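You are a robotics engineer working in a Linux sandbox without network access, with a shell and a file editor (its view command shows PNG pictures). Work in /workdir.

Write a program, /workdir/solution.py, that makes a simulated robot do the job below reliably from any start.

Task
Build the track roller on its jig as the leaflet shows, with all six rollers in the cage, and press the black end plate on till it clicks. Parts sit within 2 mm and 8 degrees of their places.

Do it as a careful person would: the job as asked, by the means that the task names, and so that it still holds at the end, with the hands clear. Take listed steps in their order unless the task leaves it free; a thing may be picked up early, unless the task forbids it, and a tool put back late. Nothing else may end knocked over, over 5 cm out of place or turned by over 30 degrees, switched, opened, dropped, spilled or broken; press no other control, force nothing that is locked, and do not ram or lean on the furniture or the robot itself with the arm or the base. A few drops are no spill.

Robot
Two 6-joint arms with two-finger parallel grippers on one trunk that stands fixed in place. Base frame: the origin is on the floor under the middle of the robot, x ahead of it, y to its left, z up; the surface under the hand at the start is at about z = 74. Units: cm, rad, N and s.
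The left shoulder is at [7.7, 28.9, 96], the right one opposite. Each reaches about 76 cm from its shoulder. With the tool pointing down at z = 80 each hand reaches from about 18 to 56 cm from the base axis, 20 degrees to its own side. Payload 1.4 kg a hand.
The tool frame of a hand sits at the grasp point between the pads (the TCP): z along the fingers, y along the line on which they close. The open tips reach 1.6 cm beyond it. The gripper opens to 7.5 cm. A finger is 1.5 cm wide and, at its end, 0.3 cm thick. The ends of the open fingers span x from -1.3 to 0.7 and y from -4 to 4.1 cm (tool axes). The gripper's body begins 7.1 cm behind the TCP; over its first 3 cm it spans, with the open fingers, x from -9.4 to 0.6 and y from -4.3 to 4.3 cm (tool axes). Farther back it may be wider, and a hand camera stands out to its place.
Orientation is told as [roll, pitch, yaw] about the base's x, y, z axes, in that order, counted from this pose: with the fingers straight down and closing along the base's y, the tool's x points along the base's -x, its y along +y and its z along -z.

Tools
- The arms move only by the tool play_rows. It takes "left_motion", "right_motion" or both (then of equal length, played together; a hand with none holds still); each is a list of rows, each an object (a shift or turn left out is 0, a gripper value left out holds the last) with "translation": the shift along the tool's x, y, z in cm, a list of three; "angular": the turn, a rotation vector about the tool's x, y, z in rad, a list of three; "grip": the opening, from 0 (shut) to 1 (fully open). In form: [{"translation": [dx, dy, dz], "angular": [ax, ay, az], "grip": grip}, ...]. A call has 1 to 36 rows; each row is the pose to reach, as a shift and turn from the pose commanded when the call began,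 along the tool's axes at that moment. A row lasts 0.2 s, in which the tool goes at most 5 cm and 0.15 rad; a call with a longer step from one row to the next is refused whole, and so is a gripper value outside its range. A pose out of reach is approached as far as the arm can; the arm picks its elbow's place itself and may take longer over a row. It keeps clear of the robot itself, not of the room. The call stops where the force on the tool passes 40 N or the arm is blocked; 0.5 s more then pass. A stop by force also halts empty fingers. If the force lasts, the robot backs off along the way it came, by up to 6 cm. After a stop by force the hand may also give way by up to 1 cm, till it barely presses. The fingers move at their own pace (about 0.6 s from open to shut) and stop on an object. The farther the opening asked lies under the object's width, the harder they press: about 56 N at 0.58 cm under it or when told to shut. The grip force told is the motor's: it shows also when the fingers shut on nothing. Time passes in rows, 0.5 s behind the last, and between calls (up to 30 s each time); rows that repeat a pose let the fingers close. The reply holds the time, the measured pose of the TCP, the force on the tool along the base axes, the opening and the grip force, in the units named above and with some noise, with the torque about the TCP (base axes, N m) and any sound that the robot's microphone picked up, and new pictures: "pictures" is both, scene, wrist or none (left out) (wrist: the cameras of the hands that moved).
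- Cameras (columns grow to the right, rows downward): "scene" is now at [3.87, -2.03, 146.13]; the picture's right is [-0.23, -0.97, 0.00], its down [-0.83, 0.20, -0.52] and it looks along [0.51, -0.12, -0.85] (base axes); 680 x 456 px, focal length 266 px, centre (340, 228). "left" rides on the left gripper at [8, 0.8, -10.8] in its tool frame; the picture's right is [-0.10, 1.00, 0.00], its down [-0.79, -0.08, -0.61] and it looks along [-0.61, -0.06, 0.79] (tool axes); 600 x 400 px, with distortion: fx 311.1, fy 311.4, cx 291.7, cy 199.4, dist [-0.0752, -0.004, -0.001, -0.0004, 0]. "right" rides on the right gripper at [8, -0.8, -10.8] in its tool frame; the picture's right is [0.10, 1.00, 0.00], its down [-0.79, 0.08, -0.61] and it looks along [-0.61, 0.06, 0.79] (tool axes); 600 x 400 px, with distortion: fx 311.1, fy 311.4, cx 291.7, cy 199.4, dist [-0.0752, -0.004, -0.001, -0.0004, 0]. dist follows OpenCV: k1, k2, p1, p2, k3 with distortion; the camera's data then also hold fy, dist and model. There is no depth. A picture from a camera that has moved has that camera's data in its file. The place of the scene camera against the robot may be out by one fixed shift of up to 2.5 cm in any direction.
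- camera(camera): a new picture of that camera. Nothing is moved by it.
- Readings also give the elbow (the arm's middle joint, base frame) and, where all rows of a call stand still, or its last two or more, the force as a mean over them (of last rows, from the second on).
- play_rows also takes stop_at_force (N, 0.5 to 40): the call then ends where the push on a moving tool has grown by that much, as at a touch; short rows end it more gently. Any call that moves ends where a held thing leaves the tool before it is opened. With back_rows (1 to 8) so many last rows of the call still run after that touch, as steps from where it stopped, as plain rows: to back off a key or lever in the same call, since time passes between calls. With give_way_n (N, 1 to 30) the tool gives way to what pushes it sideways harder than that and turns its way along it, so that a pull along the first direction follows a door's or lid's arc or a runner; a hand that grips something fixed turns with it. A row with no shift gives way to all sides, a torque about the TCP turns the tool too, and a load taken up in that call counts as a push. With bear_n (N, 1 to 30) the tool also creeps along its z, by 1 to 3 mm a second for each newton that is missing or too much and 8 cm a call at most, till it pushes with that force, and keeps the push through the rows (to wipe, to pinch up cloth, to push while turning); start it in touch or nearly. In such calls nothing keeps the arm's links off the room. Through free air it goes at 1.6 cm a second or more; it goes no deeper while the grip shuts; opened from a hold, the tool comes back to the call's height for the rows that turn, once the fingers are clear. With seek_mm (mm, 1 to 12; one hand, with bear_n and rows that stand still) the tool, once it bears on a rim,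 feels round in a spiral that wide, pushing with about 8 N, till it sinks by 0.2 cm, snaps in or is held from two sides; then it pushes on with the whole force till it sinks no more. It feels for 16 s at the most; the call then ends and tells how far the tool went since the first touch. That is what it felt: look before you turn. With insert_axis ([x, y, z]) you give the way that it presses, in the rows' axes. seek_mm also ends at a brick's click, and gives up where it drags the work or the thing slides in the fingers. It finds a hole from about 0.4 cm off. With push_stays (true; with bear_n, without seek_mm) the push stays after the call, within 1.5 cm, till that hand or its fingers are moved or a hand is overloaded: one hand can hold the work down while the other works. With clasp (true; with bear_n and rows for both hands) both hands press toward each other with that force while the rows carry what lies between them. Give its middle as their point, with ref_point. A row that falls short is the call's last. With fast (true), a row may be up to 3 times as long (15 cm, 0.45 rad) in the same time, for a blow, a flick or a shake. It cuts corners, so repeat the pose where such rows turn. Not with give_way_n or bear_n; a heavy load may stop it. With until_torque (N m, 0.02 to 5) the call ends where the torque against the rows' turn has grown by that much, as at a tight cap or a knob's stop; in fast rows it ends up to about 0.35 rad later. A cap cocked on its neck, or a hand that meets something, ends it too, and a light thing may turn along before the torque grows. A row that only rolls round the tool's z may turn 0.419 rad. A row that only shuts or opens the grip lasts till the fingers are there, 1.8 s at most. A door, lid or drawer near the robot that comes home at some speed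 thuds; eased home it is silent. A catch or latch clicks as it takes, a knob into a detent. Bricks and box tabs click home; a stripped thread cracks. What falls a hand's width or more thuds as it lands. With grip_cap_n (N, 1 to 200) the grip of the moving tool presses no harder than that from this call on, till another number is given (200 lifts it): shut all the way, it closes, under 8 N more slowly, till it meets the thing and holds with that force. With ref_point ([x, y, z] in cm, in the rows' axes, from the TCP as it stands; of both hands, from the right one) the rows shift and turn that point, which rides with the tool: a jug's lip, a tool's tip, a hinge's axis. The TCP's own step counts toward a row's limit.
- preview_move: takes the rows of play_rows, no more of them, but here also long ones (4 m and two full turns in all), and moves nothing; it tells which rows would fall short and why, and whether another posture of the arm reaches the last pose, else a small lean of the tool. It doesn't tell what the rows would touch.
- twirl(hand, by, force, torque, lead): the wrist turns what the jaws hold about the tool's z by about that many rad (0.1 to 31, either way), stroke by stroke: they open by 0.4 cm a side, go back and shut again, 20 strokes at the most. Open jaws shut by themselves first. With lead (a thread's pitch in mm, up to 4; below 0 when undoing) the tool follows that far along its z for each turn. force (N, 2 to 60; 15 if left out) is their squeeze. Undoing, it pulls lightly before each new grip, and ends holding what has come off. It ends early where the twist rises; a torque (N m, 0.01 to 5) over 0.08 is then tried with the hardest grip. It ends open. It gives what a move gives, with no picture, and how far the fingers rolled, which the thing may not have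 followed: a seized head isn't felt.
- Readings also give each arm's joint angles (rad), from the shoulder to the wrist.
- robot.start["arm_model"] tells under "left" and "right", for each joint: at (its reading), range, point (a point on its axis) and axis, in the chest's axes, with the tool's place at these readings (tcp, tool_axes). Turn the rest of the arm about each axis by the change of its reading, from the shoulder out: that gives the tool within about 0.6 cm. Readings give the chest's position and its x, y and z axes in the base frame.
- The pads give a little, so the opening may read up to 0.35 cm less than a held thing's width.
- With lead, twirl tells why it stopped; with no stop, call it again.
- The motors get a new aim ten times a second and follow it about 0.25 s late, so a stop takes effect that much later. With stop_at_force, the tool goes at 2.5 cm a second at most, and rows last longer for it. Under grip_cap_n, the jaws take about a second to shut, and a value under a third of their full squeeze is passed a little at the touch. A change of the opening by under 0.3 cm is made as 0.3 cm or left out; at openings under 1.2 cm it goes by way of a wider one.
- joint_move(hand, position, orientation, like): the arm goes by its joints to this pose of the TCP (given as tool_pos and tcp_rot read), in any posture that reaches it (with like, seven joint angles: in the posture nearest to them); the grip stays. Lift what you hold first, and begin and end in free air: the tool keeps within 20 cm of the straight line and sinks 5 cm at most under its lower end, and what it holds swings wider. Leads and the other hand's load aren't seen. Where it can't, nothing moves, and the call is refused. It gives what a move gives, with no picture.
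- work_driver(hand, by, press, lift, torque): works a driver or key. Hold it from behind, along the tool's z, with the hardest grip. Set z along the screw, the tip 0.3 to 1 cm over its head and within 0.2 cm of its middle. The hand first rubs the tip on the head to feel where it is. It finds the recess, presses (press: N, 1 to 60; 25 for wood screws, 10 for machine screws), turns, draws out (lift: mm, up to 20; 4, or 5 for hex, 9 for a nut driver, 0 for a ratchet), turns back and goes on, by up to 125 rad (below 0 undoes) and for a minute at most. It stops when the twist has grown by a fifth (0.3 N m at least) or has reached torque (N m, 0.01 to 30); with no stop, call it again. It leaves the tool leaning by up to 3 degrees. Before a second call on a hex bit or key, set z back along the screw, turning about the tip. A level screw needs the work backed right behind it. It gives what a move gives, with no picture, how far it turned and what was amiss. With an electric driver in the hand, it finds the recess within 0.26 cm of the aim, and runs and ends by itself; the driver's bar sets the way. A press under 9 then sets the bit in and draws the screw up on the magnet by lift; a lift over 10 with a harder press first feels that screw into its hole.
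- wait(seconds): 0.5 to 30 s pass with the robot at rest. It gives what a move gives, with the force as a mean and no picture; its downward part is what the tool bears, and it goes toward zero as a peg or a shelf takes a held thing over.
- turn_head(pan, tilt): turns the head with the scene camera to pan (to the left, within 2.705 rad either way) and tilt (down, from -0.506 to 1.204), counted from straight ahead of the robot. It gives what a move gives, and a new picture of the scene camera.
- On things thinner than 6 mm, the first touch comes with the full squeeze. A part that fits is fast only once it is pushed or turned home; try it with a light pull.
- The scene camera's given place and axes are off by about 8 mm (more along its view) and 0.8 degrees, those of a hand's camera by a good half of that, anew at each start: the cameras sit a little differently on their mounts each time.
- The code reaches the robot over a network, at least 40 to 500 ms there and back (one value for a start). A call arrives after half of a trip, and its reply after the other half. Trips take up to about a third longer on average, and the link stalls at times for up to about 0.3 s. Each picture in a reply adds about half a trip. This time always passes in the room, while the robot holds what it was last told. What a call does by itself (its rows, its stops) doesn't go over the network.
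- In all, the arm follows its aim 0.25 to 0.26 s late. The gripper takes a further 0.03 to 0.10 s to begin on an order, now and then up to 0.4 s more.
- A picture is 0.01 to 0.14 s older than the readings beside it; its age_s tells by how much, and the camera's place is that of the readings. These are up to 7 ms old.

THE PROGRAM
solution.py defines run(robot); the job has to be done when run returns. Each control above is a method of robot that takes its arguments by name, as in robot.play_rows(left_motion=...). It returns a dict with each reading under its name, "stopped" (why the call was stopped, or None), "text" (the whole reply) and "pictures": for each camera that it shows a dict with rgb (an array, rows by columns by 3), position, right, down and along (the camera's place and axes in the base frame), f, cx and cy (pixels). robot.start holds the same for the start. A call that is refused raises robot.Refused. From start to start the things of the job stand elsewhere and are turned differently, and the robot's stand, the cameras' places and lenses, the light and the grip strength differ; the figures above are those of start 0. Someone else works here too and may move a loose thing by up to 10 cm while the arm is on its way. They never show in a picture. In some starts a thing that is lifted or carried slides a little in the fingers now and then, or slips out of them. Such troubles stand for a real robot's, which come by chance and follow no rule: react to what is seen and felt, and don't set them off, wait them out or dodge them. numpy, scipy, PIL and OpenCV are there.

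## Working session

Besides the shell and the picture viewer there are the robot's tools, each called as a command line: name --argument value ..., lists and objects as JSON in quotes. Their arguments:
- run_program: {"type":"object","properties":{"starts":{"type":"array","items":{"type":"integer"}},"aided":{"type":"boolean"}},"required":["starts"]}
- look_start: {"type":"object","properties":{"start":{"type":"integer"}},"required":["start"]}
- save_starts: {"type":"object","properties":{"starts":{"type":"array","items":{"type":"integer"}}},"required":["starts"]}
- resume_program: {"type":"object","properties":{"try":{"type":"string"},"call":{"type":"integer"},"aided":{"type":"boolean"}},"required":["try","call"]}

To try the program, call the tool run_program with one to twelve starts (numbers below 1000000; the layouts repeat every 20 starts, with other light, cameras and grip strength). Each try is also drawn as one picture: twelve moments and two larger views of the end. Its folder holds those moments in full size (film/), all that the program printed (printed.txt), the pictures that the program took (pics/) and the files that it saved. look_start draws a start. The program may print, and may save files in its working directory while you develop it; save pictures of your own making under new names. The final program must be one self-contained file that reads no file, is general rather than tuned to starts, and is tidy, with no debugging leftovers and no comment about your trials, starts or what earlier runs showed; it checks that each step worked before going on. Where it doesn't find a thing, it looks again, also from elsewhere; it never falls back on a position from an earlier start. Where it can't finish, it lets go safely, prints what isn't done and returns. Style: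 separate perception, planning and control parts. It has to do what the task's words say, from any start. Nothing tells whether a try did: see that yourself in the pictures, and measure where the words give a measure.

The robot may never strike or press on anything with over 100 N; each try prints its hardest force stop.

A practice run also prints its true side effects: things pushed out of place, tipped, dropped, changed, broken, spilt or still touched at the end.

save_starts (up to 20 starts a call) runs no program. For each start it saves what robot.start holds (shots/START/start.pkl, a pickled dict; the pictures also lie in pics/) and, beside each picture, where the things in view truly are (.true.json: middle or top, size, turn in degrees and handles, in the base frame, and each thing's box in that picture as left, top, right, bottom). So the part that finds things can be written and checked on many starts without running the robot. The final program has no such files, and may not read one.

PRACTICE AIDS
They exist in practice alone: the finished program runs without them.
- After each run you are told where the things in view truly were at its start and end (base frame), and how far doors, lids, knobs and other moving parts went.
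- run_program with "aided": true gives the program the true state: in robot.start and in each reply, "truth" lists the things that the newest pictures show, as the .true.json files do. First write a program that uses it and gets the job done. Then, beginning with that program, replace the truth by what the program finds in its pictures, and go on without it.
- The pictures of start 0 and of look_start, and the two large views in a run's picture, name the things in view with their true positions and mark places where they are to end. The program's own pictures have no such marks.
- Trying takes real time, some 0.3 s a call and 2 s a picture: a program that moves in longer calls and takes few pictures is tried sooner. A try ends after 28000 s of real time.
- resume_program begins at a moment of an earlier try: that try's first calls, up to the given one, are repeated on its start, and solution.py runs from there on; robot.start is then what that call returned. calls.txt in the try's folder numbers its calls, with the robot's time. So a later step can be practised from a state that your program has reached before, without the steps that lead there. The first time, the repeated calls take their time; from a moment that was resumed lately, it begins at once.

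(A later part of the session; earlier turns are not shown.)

```bash
cd /workdir; cat src/e2_close.py; cat src/f_plan.py
```

```text
# ======================================================================================
# Perception: close looks
# ======================================================================================

LEAST_SUPPORT = {RACE: 0.45, CAGE: 0.35, TYRE: 0.35, ROLLER: 0.3, END_PLATE: 0.6}
LEAST_SUPPORT_ON_JIG = {RACE: 0.5, CAGE: 0.45, TYRE: 0.52, ROLLER: 0.4, END_PLATE: 0.6}


def bodies(things, drift=np.eye(4)):
    return [tubes(drift @ thing.pose, thing.kind.body) for thing in things]


def fit_part(view, kind, guess, spread, reach=0.0, heights=(0.0,), blockers=()):
    fitter = OutlineFitter(view, kind.outline, kind.core, blockers)
    return fitter.fit(guess, spread, reach, heights, (3, 2, 2, 2))


def locate(view, kind, guess, blockers=(), reach=0.8, turns=(0.0,)):
    """Fits a part that stands within reach of guess, starting from each of the turns. A large
    part may seem a little nearer or farther than it is."""
    spread = [0.8, 0.8, 0.01 if kind is ROLLER else 0.3, 0.003, 0.003, 0.1 if kind is CAGE else 1e-4]
    fit = max((fit_part(view, kind, guess @ turn(2, angle), spread, reach, blockers=blockers)
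               for angle in turns), key=lambda fit: fit.support)
    dbg('locate', kind.name, fit.support, fit.seen, 10 * step_between(guess, fit.pose)[:3], fits=[(kind.name, fit.pose)]) #dbg
    sight = carry(fit.pose, kind.height / 2 * Z) - view.eye
    foot = place_of(fit.pose) + (guess[2, 3] - fit.pose[2, 3]) / sight[2] * sight
    return Fit(upright(foot, heading_of(fit.pose)), fit.support, fit.seen)


def shows_part(fit, kind, share=1.0):
    return fit.support > share * LEAST_SUPPORT[kind] and fit.seen > 0.3


def round_top(view, channel, roller, radii=(0.1, 0.25, 0.36)):
    """A channel's values on circles at the height of a roller's top."""
    points = np.multiply.outer(radii, spoke(np.arange(24) * np.pi / 12)) + ROLLER.height * Z
    return view.sample(channel, view.pixels(carry(roller, points)))


def has_plain_top(view, roller):
    """Whether there is an even face of steel where the roller's top would be."""
    light, steel = (round_top(view, channel, roller) for channel in (view.light, view.steel))
    return light.std() < 0.15 * (light.mean() + 0.2) and steel.mean() > 0.75


def is_lone_roller(view, roller):
    """Whether an even disc of steel stands there by itself. It may mirror something black."""
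    light, mirror = (round_top(view, channel, roller) for channel in (view.light, view.mirror))
    return (light.std() < 0.15 * max(light.mean() + 0.2, 0.9) and mirror.mean() > 0.88
            and round_top(view, view.mirror, roller, (0.75, 0.88)).mean() < 0.42)


def without_bolts(view, jig):
    """The view with no metal at the jig's bolts, so that a roller beside one stands alone."""
    view, mirror = copy(view), view.mirror.copy()
    for bolt in carry(jig, WASHERS) * (X + Y) + (PLATE_TOP + ROLLER.height) * Z:
        rim = view.pixels(bolt + 0.8 * spoke(np.arange(16) * np.pi / 8))
        if view.shows(rim).all():
            cv2.fillConvexPoly(mirror, np.rint(rim).astype(np.int32), 0)
    view.mirror = mirror
    return view


def recognise(view, bench, thing, reach):
    """The part, exactly placed, if the view shows it within reach of where it was; or None."""
    kind, view = thing.part, without_bolts(view, bench.jig)
    above = TopView([view], thing.foot, reach + 5, 0.1 if kind is ROLLER else 0.2)
    scores = above.likeness(kind)
    if kind is ROLLER:
        scores = np.maximum(scores, above.lone_disc(thing.foot[2] - TABLE + kind.height))
    peaks = above.peaks(kind, scores * (apart(above.grid.xy, thing.foot) < reach), 0.4)
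    dbg('recognise', kind.name, thing.foot, thing.score, [(p.score, p.foot - thing.foot) for p in peaks]) #dbg
    if not peaks:
        return None
    best = min(peaks, key=lambda peak: apart(peak.foot, thing.foot) - 3 * peak.score)
    foot = bench.ground(best.foot)
    fallen = spot_fallen_roller(view, foot) if kind is ROLLER else None
    if fallen is not None and off_bolts(bench.jig, place_of(fallen)) > 1.1:
        return Thing(FALLEN_ROLLER, fallen, sure=True)
    fit = locate(view, kind, upright(foot), bodies(bench.built) + [tubes(bench.jig, JIG_BODY)],
                 0.35 if kind is ROLLER else 1.7,
                 np.radians([0, 15, 30, -15] if kind is CAGE else [0]))
    if kind is ROLLER and not (is_lone_roller(view, fit.pose)
                               and off_bolts(bench.jig, place_of(fit.pose)) > 0.9):
        return None
    return Thing(kind, fit.pose, sure=True) if shows_part(fit, kind) else None


def relocate(view, bench, thing):
    """A known part's pose in the terms of the view, or None if it has gone. Where the view
    can't tell, the pose stands."""
    top = thing.foot + thing.kind.height * Z
    if not in_sight(view, top[None], view.blockers[1:] + bodies(bench.built))[0]:
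        return thing.pose
    if thing.kind is FALLEN_ROLLER:
        pose = spot_fallen_roller(view, thing.foot)
        if pose is not None and apart(place_of(pose), thing.foot) < 0.8:
            return pose @ turn(2, np.pi * ((invert(thing.pose) @ pose)[0, 0] < 0))
        spine = carry(thing.pose, np.linspace(-0.7 * X, 0.7 * X, 8) + ROLLER.radius * Z)
        return thing.pose if view.sample(view.mirror, view.pixels(spine)).mean() > 0.5 else None
    fit = locate(view, thing.kind, thing.pose, bodies(bench.built))
    return fit.pose if shows_part(fit, thing.kind, 0.75) else None


def triangulate(view, seen, known):
    """A part seen at a slant lies somewhere along the line of sight: where that passes closest
    to the point at which the part is known to stand."""
    sight = unit(carry(seen, Z) - view.eye)
    return shift((known - place_of(seen)) @ sight * sight) @ seen


def sight_jig(view, bench, blockers=()):
    """How the jig shows in a close view; None if it doesn't."""
    fit = OutlineFitter(view, jig_outline, JIG_BODY, bodies(bench.built) + list(blockers)).fit(
        bench.jig, [0.25, 0.25, 0.2, 0.01, 0.01, 0.01], 0.5, windows=(4, 3, 2, 2))
    dbg(fits=[('jig', fit.pose)]) #dbg
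    if fit.seen > 0.3: dbg('jig', fit.support, fit.seen, step_between(bench.jig, fit.pose) * [10, 10, 10, 57, 57, 57]) #dbg
    return fit if fit.support > 0.55 and fit.seen > 0.3 else None


def sight_load(view, kind, guess, loose, blockers=()):
    """The held part's pose, or None if it doesn't show. It is looked for close to guess first,
    then farther off. loose: it is likely to have slid between the fingers."""
    small, spin = kind is ROLLER, 0.03 if kind is CAGE else 1e-4
    snug = [0.15, 0.06, 0.02, 0.004, 0.004, spin]
    slid = [0.3, 0.04, 0.15, 0.006, 0.01 if small else 0.03, spin]
    shifted = [guess @ swivel(kind.grip_height * Z, turn(1, swing)) @ shift(height * Z)
               for swing, height in product((-0.12, 0, 0.12), (-0.4, 0, 0.4))]
    best = Fit(None)
    for starts, spread, reach, share in (([guess], slid if loose else snug, 0.25, 1.0),
                                         ([guess] if small else shifted, slid, 0.7, 1.25)):
        fit = max((fit_part(view, kind, start, spread, reach, blockers=blockers)
                   for start in starts), key=lambda fit: fit.support)
        dbg('load', fit.support, fit.seen, step_between(guess, fit.pose) * [10, 10, 10, 57, 57, 57], reach, fits=[(kind.name, fit.pose)]) #dbg
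        if shows_part(fit, kind, share) and fit.support > best.support + 0.12:
            if not small:
                best = fit
            elif round_top(view, view.mirror, fit.pose).mean() > 0.65:
                return fit.pose
    return best.pose


def sight_tyre(view, jig, blockers):
    """How far the seated tyre lies off the jig's axis."""
    seat = jig @ shift(TYRE.seat * Z)
    fit = fit_part(view, TYRE, seat, [0.1, 0.1, 0.01, 0.002, 0.002, 1e-4], 0.2, blockers=blockers)
    dbg('gap', fit.support, 10 * (place_of(fit.pose) - place_of(seat)), fits=[('tyre', fit.pose)]) #dbg
    return (place_of(fit.pose) - place_of(seat)) * shows_part(fit, TYRE)


def cage_turn(start, end):
    """The least angle that turns a cage's pockets from one pose to the other."""
    return wrap(heading_of(invert(start) @ end), np.pi / 3)


def sight_cage(view, jig, bench, blockers=()):
    """By what angle the cage in the tyre has turned; 0 if the view doesn't tell."""
    drift, fits = jig @ invert(bench.jig), []
    around = [thing for thing in bench.built if thing.kind is not CAGE]
    for angle in np.radians(np.arange(-24, 31, 6)):
        turned = drift @ swivel(bench.axis, turn(2, angle))
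        hiding = bodies(around, turned) + list(blockers)
        fitter = OutlineFitter(view, prong_tips_outline, (), hiding)
        fits.append(fitter.fit(turned @ bench.cage.pose, [0.05, 0.05, 0.01, 0.002, 0.002, 0.1],
                               windows=(3, 2, 2)))
    fit = max(fits, key=lambda fit: fit.support * min(fit.seen, 0.7))
    angle = cage_turn(drift @ bench.cage.pose, fit.pose)
    dbg('turned', fit.support, fit.seen, 57.3 * angle) #dbg
    return angle if fit.support > 0.62 and fit.seen > 0.6 else 0.0


def sight_work(view, bench, kind, seats):
    """The part that a steep view, tied to the jig, shows at or over one of the seats; or None."""
    spread = [0.1, 0.1, 0.2, 0.03, 0.03, 0.1 if kind is CAGE else 1e-4]
    around = bodies(thing for thing in bench.built if thing.kind is not ROLLER)
    best, found = LEAST_SUPPORT_ON_JIG[kind], None
    for seat in seats:
        for height in np.array([0, 0.6, 1.0]) * (kind.entry - kind.seat):
            fit = fit_part(view, kind, seat @ shift(height * Z), spread, 0.2, blockers=around)
            solid = kind is not ROLLER or has_plain_top(view, fit.pose)
            if solid: dbg('work', kind.name, height, fit.support, fit.seen, step_between(seat, fit.pose) * [10, 10, 10, 57, 57, 57]) #dbg
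            worth = fit.support - 0.12 * (height > 0)
            if solid and fit.seen > 0.3 and worth > best:
                best, found = worth, Thing(kind, fit.pose, sure=True)
    if found: dbg(fits=[(kind.name, found.pose)]) #dbg
    return found


def is_seated(thing, seats):
    """Whether a part on the jig is down on one of the seats, as near as a view can tell."""
    seat = min(seats, key=lambda seat: apart(place_of(seat), thing.foot))
    turned = thing.kind is CAGE and abs(cage_turn(seat, thing.pose)) > 0.11
    proud = thing.foot[2] - seat[2, 3] > 0.6
    return not (turned or proud or apart(place_of(seat), thing.foot) > 0.35)


def sight_seated_roller(views, bench, roller):
    """The exact pose of a roller in its pocket, or None if no view shows it seated there."""
    feet = []
    for view in views:
        found = sight_work(view, bench, ROLLER, [roller.pose])
        if found and is_seated(found, [roller.pose]):
            fit = fit_part(view, ROLLER, roller.pose, [0.2, 0.2, 0.01, 0.003, 0.003, 1e-4], 0.25)
            feet.append(place_of(fit.pose))
    dbg('  feet', *[10 * (foot - roller.foot)[:2] for foot in feet]) #dbg
    return upright(np.median(feet, axis=0)) if feet else None


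# ======================================================================================
# Planning
# ======================================================================================

TILTS = np.radians([-33, -24, -12, 0, 8, 15, 22, 29, 36, 43, 50])
RIGHTING_TILTS = np.radians([(-25, 50), (-21, 53), (-17, 55)])
RISE = 2.5
WORK_OPENING, PRESS_FORCE = 3.0, 30
ROLLER_TOLERANCE = 0.175


def hand_points(opening):
    """Points on the skin of the hand, in the tool's frame, densest at the fingertips. Given
    several openings, the fingers are there at each."""
    points = []
    for z in (TIP, 1.3, 1.0, 0.6, 0.1, -0.5, -1.2, -2.0, -2.7, -3.8, -4.7, -6.0):
        xs = np.linspace(finger_back(z), TIP_FRONT, 4 if z > 0 else 6)
        points += [(x, side * (gap / 2 + depth), z) for x, gap, side, depth
                   in product(xs, np.atleast_1d(opening), (1, -1), (0, finger_thickness(z)))]
    points += [(x, y, -7.1) for x in (-9.4, -6, -3, TIP_FRONT) for y in (-4.4, -2, 0, 2, 4.4)]
    points += [(x, y, z) for x, z in ((4, -10.1), (8, -10.1), (10.1, -12.2), (9, -15))
               for y in (-2.9, 0, 2.9)]
    points += [(-4.4 + 3.5 * x, 3.5 * y, z) for x, y, _ in spoke(np.arange(8) * np.pi / 4)
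               for z in (-13, -18, -23)]
    return np.array(points)


def skin(opening, load=None):
    """Points on the hand and on the part it holds, in the tool's frame."""
    return np.vstack([hand_points(opening)] + ([carry(load.pose, load.kind.skin)] if load else []))


def stand_off(model, tool, points):
    """How far the tool has to move out to pass the platform on its way up or down."""
    spots = model.on_base(tool[None], points)
    low = spots[spots[..., 2] < PLATFORM_TOP + 0.5]
    return float(np.max(PLATFORM + 2.3 - low[:, 0], initial=0))


def way_up(tools):
    """From where a hand comes down, for each cm of height: from straight above, or along
    its fingers if they lean far back, as they do to reach under something."""
    return np.where(tools[..., 2, :1] > 0.48, tools[..., :3, 2] / tools[..., 2, 2:3], Z)


def grasp_pose(kind, foot, yaw, tilt):
    """The tool pose(s) that hold a part whose underside is at foot."""
    yaw, tilt = np.broadcast_arrays(yaw, tilt)
    pad = 0.05 + 0.2 * np.clip(tilt / 0.5, -1, 1)
    if kind is FALLEN_ROLLER:
        pad = np.where(tilt <= RIGHTING_TILTS[-1, 0], 0.35, pad - 0.3)
    ahead = TIP * np.sin(tilt) - pad * np.cos(tilt)
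    below = TIP * np.cos(tilt) + np.maximum(TIP_FRONT * np.sin(tilt), TIP_BACK * np.sin(tilt))
    point = foot - ahead[..., None] * spoke(yaw) + (kind.grip_height + below)[..., None] * Z
    return hand_pose(point, yaw, tilt)


def grasp_yaws(kind, pose):
    """The turns of the hand at which the fingers may take a part."""
    if kind.facets:
        return heading_of(pose) + np.arange(kind.facets) * 2 * np.pi / kind.facets
    return np.radians(np.arange(0, 360, 10))


@dataclass
class Move:
    """A way to take a thing and put it down: the arm, its yaw and tilt at either end, and
    where the part is to be."""

    cost: float
    side: str = None
    take: tuple = None
    put: tuple = None
    goal: np.ndarray = None


class Planner:
    """Chooses arms, grasps and paths that keep clear of the bench's things. It shuns poses
    like those in failures."""

    TOO_COSTLY = 12.0

    def __init__(self, bench, models):
        self.bench, self.models = bench, models
        self.failures = {side: [] for side in models}

    def reach_cost(self, side, tools, rise):
        model = self.models[side]
        angles = model.angles(np.stack([tools, shift(rise * Z) @ tools]))
        slack = model.kin.slack(angles).min(0)
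        contorted = (0.5 * angles[0, :, 4] ** 2
                     + 5 * ramp(-angles[0, :, 1], 0.35, 0.55) * ramp(angles[0, :, 2], 1.9, 2.15))
        return np.where(slack > 0.035, 2 * np.exp(-np.abs(slack) / 0.12) + contorted, np.inf)

    def clearance(self, side, tools, points, without=None):
< truncated lines 306-356 >
...        costs += 3 * ramp(-jig[:, 1, 3] / jig[:, 2, 3], 0.38, 0.6)
        costs = costs.reshape(len(tilts), -1)
        return costs.min(1), yaws[costs.argmin(1)]

    def mounting(self, thing, last_side=None):
        """The best move of a part onto the jig. A roller is best seen with the hand upright."""
        kind = thing.kind
        if kind is FALLEN_ROLLER or thing.askew or self.bench.failures_at(thing.foot) > 3:
            return Move(np.inf)
        goals = [seat @ shift(kind.fall * Z) for seat in self.bench.seats(kind)]
        dislike = np.where(TILTS < 0.55, 3 * np.tan(0.6 + np.clip(TILTS, 0, 0.55)) - 2, np.inf)
        return self.transfer(thing, goals, last_side, dislike if kind is ROLLER else 0)

    def transfer(self, thing, goals, last_side=None, dislike=0):
        """The best move of a thing to one of the goal poses. dislike: a cost for each tilt."""
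        best, kind = Move(np.inf), thing.kind
        openings = [release_opening(kind)] + [kind.grip_width] * (kind is ROLLER)
        for side in self.models:
            take, take_yaws = self.grasp_costs(side, kind, thing.pose, TILTS, kind.opening, thing)
            take += 4 * (TILTS - 0.1) ** 2 + dislike + 0.5 * (side != last_side)
            for goal in goals if np.isfinite(take).any() else ():
                put, put_yaws = self.grasp_costs(side, kind, goal, TILTS, openings, thing)
                k = np.argmin(take + put)
                if take[k] + put[k] < best.cost:
                    best = Move(take[k] + put[k], side,
                                (take_yaws[k], TILTS[k]), (put_yaws[k], TILTS[k]), goal)
        return best

    def righting(self, thing):
        """The best move that stands a fallen roller up, by tilting the hand that holds it."""
        best, (first, last) = Move(np.inf), RIGHTING_TILTS.T
        yaws = np.radians(np.arange(0, 360, 15))
        for side in self.models:
            take, take_yaws = self.grasp_costs(side, FALLEN_ROLLER,
                                               thing.pose, first, ROLLER.opening, thing)
            for k in np.flatnonzero(np.isfinite(take)):
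                for spot in self.free_spots(thing, 16):
                    tools = righted_pose(first[k], spot, yaws, last[k])
                    put = (self.cost(side, tools, ROLLER.opening, thing)
                           + 0.03 * apart(spot, thing.foot))
                    if take[k] + put.min() < best.cost:
                        best = Move(take[k] + put.min(), side, (take_yaws[k], first[k]),
                                    (yaws[put.argmin()], last[k]), upright(spot))
        return best

    def free_spots(self, thing, count):
        """Places on the bare table, within easy reach, with the most room round them."""
        bench = self.bench
        cells = bench.grid.points(TABLE)[::8, ::8]
        room = np.min([bench.distance_to((bench.heights > 0) | bench.scenery)[::8, ::8]]
                      + [solid.beyond(cells) for solid in bench.solids(thing)], axis=0)
        reach = np.min([np.abs(apart(cells, model.kin.base) - 38)
                        for model in self.models.values()], axis=0)
        room = np.minimum(room, bench.from_edge(cells) - 2)
        fit = ((room > thing.kind.radius + 2.5) & (cells[..., 0] > PLATFORM + 10)
               & (apart(cells, bench.axis) > 11) & (bench.beyond_bay(cells) < -5)
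               & bench.in_range(cells))
        worth = (np.minimum(room, 8) - 0.5 * np.maximum(reach - 4, 0)
                 - 0.1 * apart(cells, thing.foot))
        spots = []
        for spot in cells[fit][np.argsort(-worth[fit])]:
            if len(spots) < count and all(apart(spot, other) > 4 for other in spots + [thing.foot]):
                spots.append(spot)
        return spots

    def relay(self, thing, last_side=None):
        """The best move to a free spot, from where the next one will be easier."""
        goals = []
        for spot in self.free_spots(thing, 16):
            shoulder = min((model.kin.base for model in self.models.values()),
                           key=lambda base: apart(base, spot))
            goals.append(upright(spot, np.arctan2(*(spot - shoulder)[1::-1])))
        if thing.kind is FALLEN_ROLLER:
            goals.sort(key=lambda goal: min(
                self.grasp_costs(side, thing.kind, goal,
                                 RIGHTING_TILTS[:, 0], ROLLER.opening, thing)[0].min()
                for side in self.models))
        return self.transfer(thing, goals[:4], last_side)

    def rescue(self, thing):
        """The arm and tool pose that take a part across its level diameter, however it lies, so
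        that a tilt of the hand will set it up. A roller may have to be pinched lengthwise
        instead, or with the edges of the fingers."""
        kind, pose = thing.part, thing.as_part.pose
        small = kind is ROLLER
        turns, tilts, bites, slides = grid_of(
            np.radians(np.arange(0, 360, 10)), np.radians(np.arange(-35, 56, 5)),
            (-0.2, 0, 0.2, 0.4, 0.7), (0, -0.35, 0.35) if small else 0)
        yaws = heading_of(pose) + turns
        axes = pose[:3, 2] @ hand_pose(0 * Z, yaws, tilts)[:, :3, :3]
        skew = np.abs(axes[:, 1])
        lengthwise = (np.abs(np.sin(turns)) > 0.99) & (skew > 0.5) & small
        upright_tilts = np.arctan2(-axes[:, 0], -axes[:, 2])
        dislike = np.select([skew < 0.12, lengthwise],
                            [3 * (upright_tilts - 0.1) ** 2 + 20 * skew, 12], np.inf)
        dislike += (np.interp(bites, (-0.2, 0.2, 0.7), (30 if small else np.inf, 3, 0))
                    + 8 * np.abs(slides))
        grips = carry(pose, np.outer(np.where(lengthwise, kind.height / 2, kind.waist), Z))
        tools = (hand_pose(grips, yaws, tilts)
                 @ shift(np.outer(bites - TIP, Z) + np.outer(slides, X)))
        tools, dislike = tools[np.isfinite(dislike)], dislike[np.isfinite(dislike)]
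        costs = {side: dislike + self.cost(side, tools, rescue_opening(kind), thing)
                 for side in self.models}
        return self.cheapest(dict.fromkeys(costs, tools), costs)

    def shoving(self, thing):
        """The arm, and the tool's first and last pose, for pushing a roller out of a tight
        spot with the shut fingertips; Nones if there is no way."""
        ways, lengths, sides, turns, tilts = grid_of(
            np.radians(np.arange(0, 360, 12)), (1.3, 3.0, 6.0), (0, -0.5, 0.5, -0.9, 0.9),
            np.arange(4) * np.pi / 2, np.radians([-20, 0, 29]))
        ahead, foot = spoke(ways), self.bench.ground(thing.middle)
        if thing.part is not ROLLER or thing.middle[2] > foot[2] + 1.5:
            return None, None
        track = foot + 0.3 * Z + np.linspace(0, 1, 9)[:, None, None] * lengths[:, None] * ahead
        room = np.min([self.bench.from_edge(track) - 4]
                      + [solid.beyond(track)
                         for solid in self.bench.solids(thing) if solid.top > foot[2]], axis=0)
        free = room.min(0) > min(room[0, 0], 1.0) - 0.1
        dislike = (3 * np.maximum(3 - room[-1], 0) + 0.3 * lengths
                   + 3 * np.abs(sides) + 4 * (tilts - 0.1) ** 2)
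        tools = (hand_pose(foot + sides[:, None] * np.cross(Z, ahead), ways + turns, tilts)
                 @ shift(-TIP * Z))
        tools = shift(np.outer(0.35 + TIP_FRONT * np.abs(np.sin(tilts)), Z)) @ tools
        strokes = (shift(np.linspace(-1.9, lengths - 1.2, 5)[..., None] * ahead) @ tools)[:, free]
        costs = {side: dislike[free]
                 + np.max([self.cost(side, poses, 0, thing) for poses in strokes], axis=0)
                 for side in self.models}
        return self.cheapest(dict.fromkeys(costs, strokes[[0, -1]].swapaxes(0, 1)), costs)

    def unloading(self, side, load):
        """The tool pose that puts the held part on a free spot, as upright as may be; or None."""
        yaws, tilts = grid_of(np.radians(np.arange(0, 360, 20)),
                              np.radians(np.arange(-70, 76, 2.5)))
        tools = hand_pose(0 * Z, yaws, tilts)
        parts = tools @ load.pose
        hand, part = (carried(*points)[..., 2].min(1) for points in (
            (tools, hand_points(FULL_OPENING)), (parts, load.kind.skin)))
        falls = np.maximum(part - hand + np.where(np.abs(tilts - 0.15) < 0.7, 0.15, 0.9), 0)
        leans = np.arccos(np.clip(parts[:, 2, 2], -1, 1))
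        if load.kind is ROLLER:
            leans = np.minimum(leans, np.abs(leans - np.pi / 2) + 0.5)
        dislike = 10 * leans + 30 * np.maximum(leans - 1.15, 0) + 3 * falls
        tools = shift(np.outer(falls - part, Z) - place_of(parts) * (X + Y)) @ tools
        likely = dislike < dislike.min() + 4
        spots = self.free_spots(Thing(load.kind, upright(self.bench.axis)), 12)
        if not spots:
            return None
        tools = np.vstack([shift(spot) @ tools[likely] for spot in spots])
        costs = (np.tile(dislike[likely], len(spots))
                 + self.cost(side, tools, rescue_opening(load.kind)))
        return self.cheapest({side: tools}, {side: costs})[1]

    def over_work(self, height, opening, last_side=None, angle=0.0, line=0 * Z):
        """The arm and upright tool pose with the fingertips about the jig's axis, at a height
        over the table, from which the hand can still turn by angle. line: the way along which
        the fingers should close."""
        yaws = np.radians(np.arange(0, 360, 10))
        tools = hand_pose(self.bench.axis + (height + TIP) * Z, yaws, 0 * yaws)
        costs = {side: 0.5 * (side != last_side) + 20 * (spoke(yaws) @ line) ** 2
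                 + np.max([self.cost(side, shift(0.6 * Z) @ tools @ turn(2, -turned), opening)
                           for turned in (0, angle)], axis=0)
                 for side in self.models}
        return self.cheapest(dict.fromkeys(costs, tools), costs)

    @staticmethod
    def cheapest(tools, costs):
        """The arm and pose of the least cost; Nones if no arm can take any."""
        least, side = min((costs[side].min(initial=np.inf), side) for side in costs)
        return (side, tools[side][costs[side].argmin()]) if np.isfinite(least) else (None, None)

    def sweep(self):
        """Points whose close views cover the job's part of the bench, the nearest first."""
        points = carry(self.bench.jig, [(x, y, 0) for x in (-20, -7, 9) for y in (-17, 0, 17)])
        points[:, 0] = np.maximum(points[:, 0], PLATFORM + 5)
        return [point + 5 * Z for point in points]

    def aimed(self, side, point, yaws, tilts, aims):
        """Tool poses in which the point lies at aims, given in the camera's frame."""
        return hand_pose(point, yaws, tilts) @ shift(-carry(self.models[side].mount(), aims))

    def viewpoint(self, point, reach, last_side=None, without=None, avoid=()):
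        """The arm and tool pose for a steep, close look at what is within reach of a point, not
        from the places in avoid."""
        yaws, tilts, slopes, ranges = grid_of(
            np.radians(np.arange(0, 360, 15)), np.radians(np.arange(-25, 51, 12.5)),
            (-0.3, -0.17), max(17.5, 2.2 * reach) + np.array([0, 3.5, 7.5]))
        tools, costs = {}, {}
        for side, model in self.models.items():
            tools[side] = self.aimed(side, point, yaws, tilts,
                                     ranges[:, None] * (Z + np.outer(slopes, Y)))
            eyes = place_of(tools[side] @ model.mount())
            costs[side] = (self.cost(side, tools[side], FULL_OPENING, None, RISE, 0) + 0.15 * ranges
                           + 3 * apart(eyes, point) / np.maximum(eyes[:, 2] - point[2], 1)
                           + 8 * self.sight_cost(side, tools[side], point, without)
                           + sum(4 * ramp(-np.linalg.norm(eyes - eye, axis=1), -12, -4)
                                 for eye in avoid)
                           + 1.5 * (side != last_side))
        return self.cheapest(tools, costs)

    def tour(self, side, count, rng):
        """Tool poses from which the arm's camera sees the jig in many different ways."""
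        yaws, tilts, across, down, ranges = rng.uniform(
            (-np.pi, -0.4, -0.35, -0.38, 18), (np.pi, 0.6, 0.35, -0.25, 27), (4000, 5)).T
        aims = unit(np.c_[across, down, np.ones_like(down)]) * ranges[:, None]
        tools = self.aimed(side, self.bench.axis + Z, yaws, tilts, aims)
        tools = tools[self.reach_cost(side, tools, RISE) < 1.5]
        room, headroom = self.clearance(side, tools, hand_points(FULL_OPENING))
        tools = tools[(room > 3.0) & (headroom > 3.5) & (tools[:, 2, 3] > TABLE + 9)][:count]
        return tools[np.argsort(self.models[side].angles(tools)[:, 5])]

    def route(self, side, start, end, opening, load=None):
        """Joint rows from start to end, lifted over whatever is between. load: the part
        that rides with the tool."""
        model, bench = self.models[side], self.bench
        first, last = model.tool(start), model.tool(end)
        count = int(max(np.abs(end - start).max() / 0.07,
                        1.2 * np.linalg.norm(place_of(last - first)) / 2.2)) + 2
        angles = np.linspace(start, end, count)
        tools = np.array([model.tool(row) for row in angles])
        points = skin(opening, load)
        spots = carried(tools, points)
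        tallest = max([kind.height for kind in PARTS
                       if bench.missing(kind) - (load is not None and kind is load.kind)] + [2.0])
        heights = bench.grid.lookup(ndimage.maximum_filter(bench.heights, 11), spots)
        roof = TABLE + np.maximum(heights, tallest)
        roof[model.on_base(tools, points)[..., 0].min(0) < PLATFORM + 1.9] = PLATFORM_TOP + 0.8
        roof += 2.5 if load is None else 1.4
        for solid in bench.solids():
            roof = np.where(solid.beyond(spots) < 2.0, np.maximum(roof, solid.top + 2.5), roof)
        needed = np.maximum(roof - spots[..., 2], 0).max(1)
        steps = np.abs(np.arange(count) - np.arange(count)[:, None])
        lifts = (needed - 1.0 * np.maximum(steps - 1, 0)).max(1)
        up, down = (np.arange(0, lifts[k], 1.0) for k in (0, -1))
        path = np.vstack([shift(np.outer(up, Z)) @ first, shift(np.outer(lifts, Z)) @ tools,
                          shift(np.outer(down[::-1], Z)) @ last])
        return list(model.kin.confine(model.angles(path), 0.01))[1:]


def release_opening(kind):
    return kind.grip_width + 0.6 if kind is ROLLER else kind.opening


def rescue_opening(kind):
    return min(2 * kind.radius + 2.0, FULL_OPENING)


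def righted_pose(first_tilt, spot, yaw, tilt):
    """The tool pose(s) that stand a fallen roller, taken at first_tilt, on its edge at spot."""
    middle = carry(invert(grasp_pose(FALLEN_ROLLER, 0 * Z, 0.0, first_tilt)), ROLLER.radius * Z)
    lean = np.pi / 2 - (tilt - first_tilt)
    height = ROLLER.height / 2 * np.cos(lean) + ROLLER.radius * np.sin(lean)
    return hand_pose(spot + height * Z + 0 * spoke(yaw), yaw, tilt) @ shift(-middle)
```

```bash
cd /workdir; sed -n 1,400p src/h_job.py
```

```text
class Mover:
    """Gets the hands about. One works at a time, while the other is parked."""

    def __init__(self, hands, bench):
        self.hands, self.bench, self.hand = hands, bench, None
        self.planner = Planner(bench, {side: hand.model for side, hand in hands.items()})

    @property
    def side(self):
        return self.hand and self.hand.side

    def use(self, side):
        if side != self.side:
            self.park()
            self.hand = self.hands[side]
        return self.hand

    def park(self):
        if self.hand:
            self.go(self.hand.rest)
            self.hand = None

    def go(self, angles):
        hand = self.hand
        hand.follow(self.planner.route(hand.side, hand.arm.goal, angles, hand.arm.width, hand.load))

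    def approach(self, tool, opening=None):
        """Travels to a pose and comes down into it, with the fingers set to opening if given."""
        self.go(self.hand.above(self.hand.angles(tool)))
        if opening is not None:
            self.hand.open(opening)
        self.hand.enter(tool)

    def poise(self, side, tool, height, opening):
        """Brings a hand down into a pose, after checking on its place from a height above it."""
        hand, above = self.use(side), shift(height * Z) @ tool
        self.approach(above, opening)
        self.look()
        hand.settle(above, 0.08)
        hand.stroke(tool)
        return hand

    def look(self):
        """A view from where the hand is. If it shows the jig, the arm's model learns from it."""
        hand = self.hand
        picture = hand.picture()
        fit = sight_jig(hand.view(picture), self.bench, bodies([hand.carried] if hand.load else []))
        if fit and fit.seen > 0.45 and fit.support > 0.7:
            hand.model.learn(picture[1], self.bench.jig, fit)
        return hand.view(picture)

    def look_at(self, point, reach=0.0, without=None, avoid=()):
        """A steep, close view of a point, not from the places in avoid; None if out of reach."""
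        side, tool = self.planner.viewpoint(point, reach, self.side, without, avoid)
        if side is None:
            return None
        self.use(side)
        self.approach(tool, FULL_OPENING)
        return self.look()


# ======================================================================================
# Control: looking for things
# ======================================================================================


class Stuck(Exception):
    """The job can't go on."""


class Head:
    """The head camera. Its first sight of the jig sets the room's frame."""

    AIMS = ((0.0, 1.1), (0.3, 1.0), (-0.3, 1.0), (0.0, 0.9))

    def __init__(self, robot):
        self.robot, self.error = robot, np.eye(4)

    def view(self, pan, tilt):
        picture = self.robot.turn_head(pan=pan, tilt=tilt)["pictures"]["scene"]
        return View(picture, self.error @ stated_pose(picture))

    def first_look(self):
        """The bench, as the first view that has the jig in it shows it."""
        for aim in self.AIMS:
            view = self.view(*aim)
            seen = find_jig(view)
            if seen is not None:
                seen = seen @ turn(2, np.pi * (seen[0, 0] < 0))
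                jig = upright(np.r_[place_of(seen)[:2], TABLE], heading_of(seen))
                self.error = jig @ invert(seen)
                view.pose = self.error @ view.pose
                return Bench(view, jig)
        raise Stuck("the jig is not to be seen")


class Scout:
    """Finds the parts on the bench, and checks those on the jig."""

    def __init__(self, head, mover):
        self.head, self.mover, self.bench = head, mover, mover.bench
        self.rng = np.random.default_rng(0)

    def tour(self, side, count):
        """Pictures of the jig from all round."""
        hand, pictures = self.mover.use(side), []
        hand.open(FULL_OPENING)
        for tool in self.mover.planner.tour(side, count, self.rng):
            self.mover.approach(tool)
            pictures.append(hand.picture())
        return pictures

    def calibrate(self, side):
        """Learns where a hand truly is from a tour round the jig. Gives the tour's views."""
        hand, jig, pictures = self.mover.hands[side], self.bench.jig, []
        for _ in range(3):
            pictures += self.tour(side, 10)
            mount = find_fingers([picture for picture, _, _ in pictures], hand.model.bare_mount)
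            if mount is not None:
                break
        else:
            raise Stuck(f"the {side} camera doesn't show its fingers")
        hand.model.bare_mount = mount
        for picture in pictures:
            fit = sight_jig_roughly(hand.view(picture), jig, anywhere=not hand.model.sights)
            if fit:
                hand.model.learn(picture[1], jig, fit)
        dbg('calibrated', side, len(hand.model.sights), np.std([step_between(jig, hand.model.camera(q) @ s) for q, s, w in hand.model.sights], 0) * [10, 10, 10, 57, 57, 57]) #dbg
        if len(hand.model.sights) < 5:
            raise Stuck(f"the {side} camera doesn't show the jig")
        return [hand.view(picture) for picture in pictures]

    def examine(self, thing):
        """Looks at a suspected part from close by. Gives the part, or None if it isn't there.
        Beyond the bay, other jobs' things may pass for a roller. And a part that couldn't be
        taken may only seem to stand upright."""
        bench = self.bench
        view = self.mover.look_at(thing.foot + thing.kind.height * Z,
                                  without=thing, avoid=bench.vain_looks(thing))
        bench.forget(thing)
        if view is None:
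            return None
        found = recognise(view, bench, thing, 2.0)
        if found and found.part is ROLLER and bench.beyond_bay(found.foot) > 1.5:
            found = self.pinpoint(found.as_part) and found
        if found and found.kind is not FALLEN_ROLLER and bench.failures_at(found.foot) > 1:
            closer = self.pinpoint(found)
            if closer and closer.askew and (found.kind is not ROLLER or lean_of(closer.pose) > 0.3):
                return closer
        if found:
            bench.confirm(found)
        else:
            bench.refuted.append((thing, view.eye))
        bench.review(view, thing.foot)
        return found

    def survey_from_head(self, aims):
        self.mover.park()
        for aim in aims:
            self.bench.survey(TopView([self.head.view(*aim)], (44, 0), 48))

    def searches(self):
        """Searches ever more thoroughly. Yields how good a suspect is then worth a look."""
        yield 0.5
        self.survey_from_head(Head.AIMS[:1])
        yield 0.35
        for point in self.mover.planner.sweep():
            view = self.mover.look_at(point)
            if view:
                self.bench.survey(TopView([view], point, 18))
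                yield 0.4
        for side, hand in self.mover.hands.items():
            self.bench.survey_jig([hand.view(picture) for picture in self.tour(side, 8)])
            yield 0.35
        self.survey_from_head(Head.AIMS[1:3])
        yield from (0.25, 0.15, 0.08)

    def find(self, kind):
        """A loose part of the kind, seen from close by."""
        found = self.trace()
        if found and (found.askew or found.part is kind):
            return found
        for least in self.searches():
            for _ in range(4):
                things = self.bench.likeliest(kind)
                found = things and self.bench.credit(things[0]) > least and self.examine(things[0])
                if found:
                    return found
        axis, further = self.bench.axis, [] if kind is ROLLER else self.mover.planner.sweep()
        for point in sorted(further + [axis], key=partial(apart, axis)):
            found = self.rummage(kind, point)
            if found:
                return found
        raise Stuck(f"no {kind.name} is to be found")

    def trace(self):
        """Looks for the lost part where it left the fingers. Gives it, or None."""
        bench = self.bench
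        lost, bench.lost = bench.lost, None
        if lost is None:
            return None
        if apart(lost.middle, bench.axis) < 6:
            return self.rummage(lost.part, bench.axis)
        return (self.examine(Thing(lost.part, upright(bench.ground(lost.middle))))
                or self.rummage(lost.part, lost.middle))

    def rummage(self, kind, point):
        """A part that lies in whatever way near the point, or None."""
        bench, search = self.bench, self.search_round(kind, point, 7 if kind is ROLLER else 11)
        for _ in range(4 if search else 0):
            guess, found = search.best(), None
            if guess.score < 0.03:
                break
            ground = bench.ground(guess.middle)
            flat = guess.middle[2] - ground[2] < kind.height / 2 + 0.3
            if flat and (kind is ROLLER or lean_of(guess.pose) < 0.3):
                found = self.examine(Thing(kind, upright(ground)))
            if found is None and (kind is ROLLER or guess.askew or not flat):
                found = self.pinpoint(guess)
            if found and bench.failures_at(found.foot) < 3:
                return found
        return None

    def pinpoint(self, guess):
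        """The part that close views from all round show about where the guess has it, or None."""
        search = self.search_round(guess.kind, guess.middle, 1.2)
        found = search and search.best()
        return found if found and found.score > 0.1 else None

    def search_round(self, kind, point, reach):
        views = list(self.views_round(point, 4, reach))
        dbg(search=dict(kind=kind.name, point=point, reach=reach, poses=[v.pose for v in views], jig=self.bench.jig, block=self.bench.block, built=[(t.kind.name, t.pose) for t in self.bench.built])) #dbg
        return Rummage(views, self.bench, kind, point, reach) if views else None

    def views_round(self, point, count, reach=0.0, tied=False):
        """Steep views of a point from different sides, tied to the jig where they show it.
        tied: leave out the others."""
        bench, eyes = self.bench, []
        for _ in range(count):
            view = self.mover.look_at(np.r_[point[:2], TABLE + 5], reach, avoid=eyes)
            if view is None:
                return
            eyes.append(view.eye)
            jig = sight_jig(view, bench)
            if jig:
                view.pose = bench.jig @ invert(jig.pose) @ view.pose
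                if not bench.missing(TYRE):
                    bench.turn_cage(sight_cage(view, bench.jig, bench))
            if jig or not tied:
                yield view

    def inspect(self, kind):
        """The part that is on the jig at or over one of its seats, or None. That a roller
        stands proud has to show in two views."""
        amiss = []
        for view in self.views_round(self.bench.axis, 3, tied=True):
            seats = self.bench.seats(kind)
            found = sight_work(view, self.bench, kind, seats)
            if found and is_seated(found, seats):
                return found
            amiss += [found] if found else []
        twice = [thing for thing in amiss
                 if sum(apart(thing.foot, other.foot) < 0.4 for other in amiss) > 1]
        return next(iter(twice if kind is ROLLER else amiss), None)

    def recount(self):
        """Notes exactly where the rollers stand, and strikes out those not seen to be seated."""
        bench, views = self.bench, list(self.views_round(self.bench.axis, 3, tied=True))
        for roller in bench.rollers:
            pose = sight_seated_roller(views, bench, roller)
            if pose is None:
                bench.built.remove(roller)
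                bench.lost = roller
            else:
                roller.pose = pose


# ======================================================================================
# Control: handling parts
# ======================================================================================


class Handler:
    """Takes parts, puts them down, fits them on the jig and presses them home."""

    def __init__(self, mover):
        self.mover, self.bench = mover, mover.bench

    @property
    def hand(self):
        return self.mover.hand

    def aim_at(self, thing, tilt):
        """Brings the open fingers over a part, by sight. Gives the pose for gripping it, and
        the fingers' offset from there."""
        hand, kind, known = self.hand, thing.kind, thing.foot
        grasp = grasp_pose(kind, known, heading_of(thing.pose), tilt)
        above = (kind.height - kind.grip_height + 0.9) * way_up(grasp)
        self.mover.approach(shift(above) @ grasp, kind.opening)
        for attempt in range(4):
            view = hand.view() if attempt else self.mover.look()
            pose = relocate(view, self.bench, thing)
            if pose is None:
                self.bench.failures.append(known)
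                raise Mishap(f"the {kind.name} is no longer there")
            thing.pose = triangulate(view, pose, known)
            grasp = grasp_pose(kind, thing.foot, heading_of(thing.pose), tilt)
            dbg('  off', 10 * (place_of(hand.tool) - place_of(grasp) - above)) #dbg
            if apart(place_of(hand.tool), place_of(grasp) + above) < 0.1 + 0.03 * attempt:
                break
            hand.settle(shift(above) @ grasp, 0.07)
        return grasp, above

    def take(self, thing, move):
        """Grips a part, notes how it sits in the fingers, and lifts it."""
        hand, kind, (yaw, tilt) = self.mover.use(move.side), thing.kind, move.take
        dbg('TAKE', kind.name, thing.foot, move.side, round(move.cost, 1), np.degrees(move.take), np.degrees(move.put)) #dbg
        thing.pose = upright(thing.foot, yaw)
        grasp, above = self.aim_at(thing, tilt)
        hand.stroke(grasp, slant=above * (1, 1, 0))
        hand.move_fingers(0)
        dbg('  shut', hand.arm.width, 10 * (place_of(hand.tool) - place_of(grasp))) #dbg
        if not -0.45 < hand.arm.width - kind.grip_width < 0.25:
            hand.open(kind.opening)
            self.bench.failures.append(thing.foot)
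            raise Mishap(f"the fingers missed the {kind.name}")
        hand.load = Thing(kind, invert(hand.tool) @ thing.pose)
        hand.load.pose[1, 3] = 0
        if kind is not FALLEN_ROLLER:
            self.note_load(hand.view(), False)
        self.bench.forget(thing)
        self.bench.lost = None
        hand.rise(kind.height + 0.5)

    def note_load(self, view, loose):
        """Notes how the view shows the held part to sit in the fingers. Tells whether it does."""
        hand = self.hand
        pose = sight_load(view, hand.load.kind, hand.carried.pose, loose, bodies(self.bench.built))
        if pose is not None:
            hand.load.pose = invert(hand.tool) @ pose
        return pose is not None

    def set_down(self, move):
        """Puts the held part on the table, standing it up if the move is meant to."""
        hand, (yaw, tilt) = self.hand, move.put
        kind, spot = hand.load.kind, place_of(move.goal)
        if tilt == move.take[1]:
            tool = upright(spot, yaw) @ invert(hand.load.pose)
        else:
            kind, tool = ROLLER, righted_pose(move.take[1], spot, yaw, tilt)
        self.mover.approach(shift(1.0 * Z) @ tool)
        hand.stroke(shift(-0.15 * Z) @ tool, 0.2)
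        dbg('  down', spot, 10 * (place_of(hand.tool) - place_of(tool))) #dbg
        hand.view() #dbg
        hand.open(kind.opening)
        self.bench.confirm(Thing(kind, upright(spot, yaw), sure=True))
        hand.rise(kind.height + 1.0)

    def rescue(self, thing):
        """Lifts a part from where it lies awkwardly, and puts it on the table. Tells whether
        there is a way to."""
        kind, (side, grasp) = thing.part, self.mover.planner.rescue(thing)
        if side is None:
            return False
        hand = self.mover.poise(side, grasp, kind.radius + 1.0, rescue_opening(kind))
        self.bench.lose(thing)
        hand.view() #dbg
        hand.move_fingers(0)
        dbg('RESCUE', thing.kind.name, side, 'shut', hand.arm.width, 10 * (place_of(hand.tool) - place_of(grasp))) #dbg
        hand.view() #dbg
        if hand.arm.width < 2 * kind.radius - 0.6:
            hand.open(rescue_opening(kind))
            raise Mishap(f"the fingers missed the {thing.kind.name}")
        hand.load = Thing(kind, invert(hand.tool) @ thing.as_part.pose)
        hand.rise(kind.radius + 2.5)
        self.unload()
        return True

    def shove(self, thing):
        """Pushes a roller out of a tight spot. Tells whether there is a way to."""
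        side, stroke = self.mover.planner.shoving(thing)
        if side is None:
            return False
        hand, way = self.mover.poise(side, stroke[0], 2.0, 0), place_of(stroke[1] - stroke[0])
        self.bench.lose(thing, 0.7 * way)
        dbg('SHOVE', thing.kind.name, side, thing.middle - self.bench.axis, way) #dbg
        hand.view() #dbg
        hand.follow(list(hand.angles(shift(np.linspace(0 * Z, way, 25)) @ stroke[0])), 0.0)
        hand.view() #dbg
        hand.rise(3.0)
        return True

    def unload(self):
        """Puts the held part on a free spot, where it may still have to tip onto its foot."""
        hand, kind = self.hand, self.hand.load.kind
        tool = self.mover.planner.unloading(hand.side, hand.load)
        if tool is None:
            raise Stuck(f"there is no room for the {kind.name}")
```

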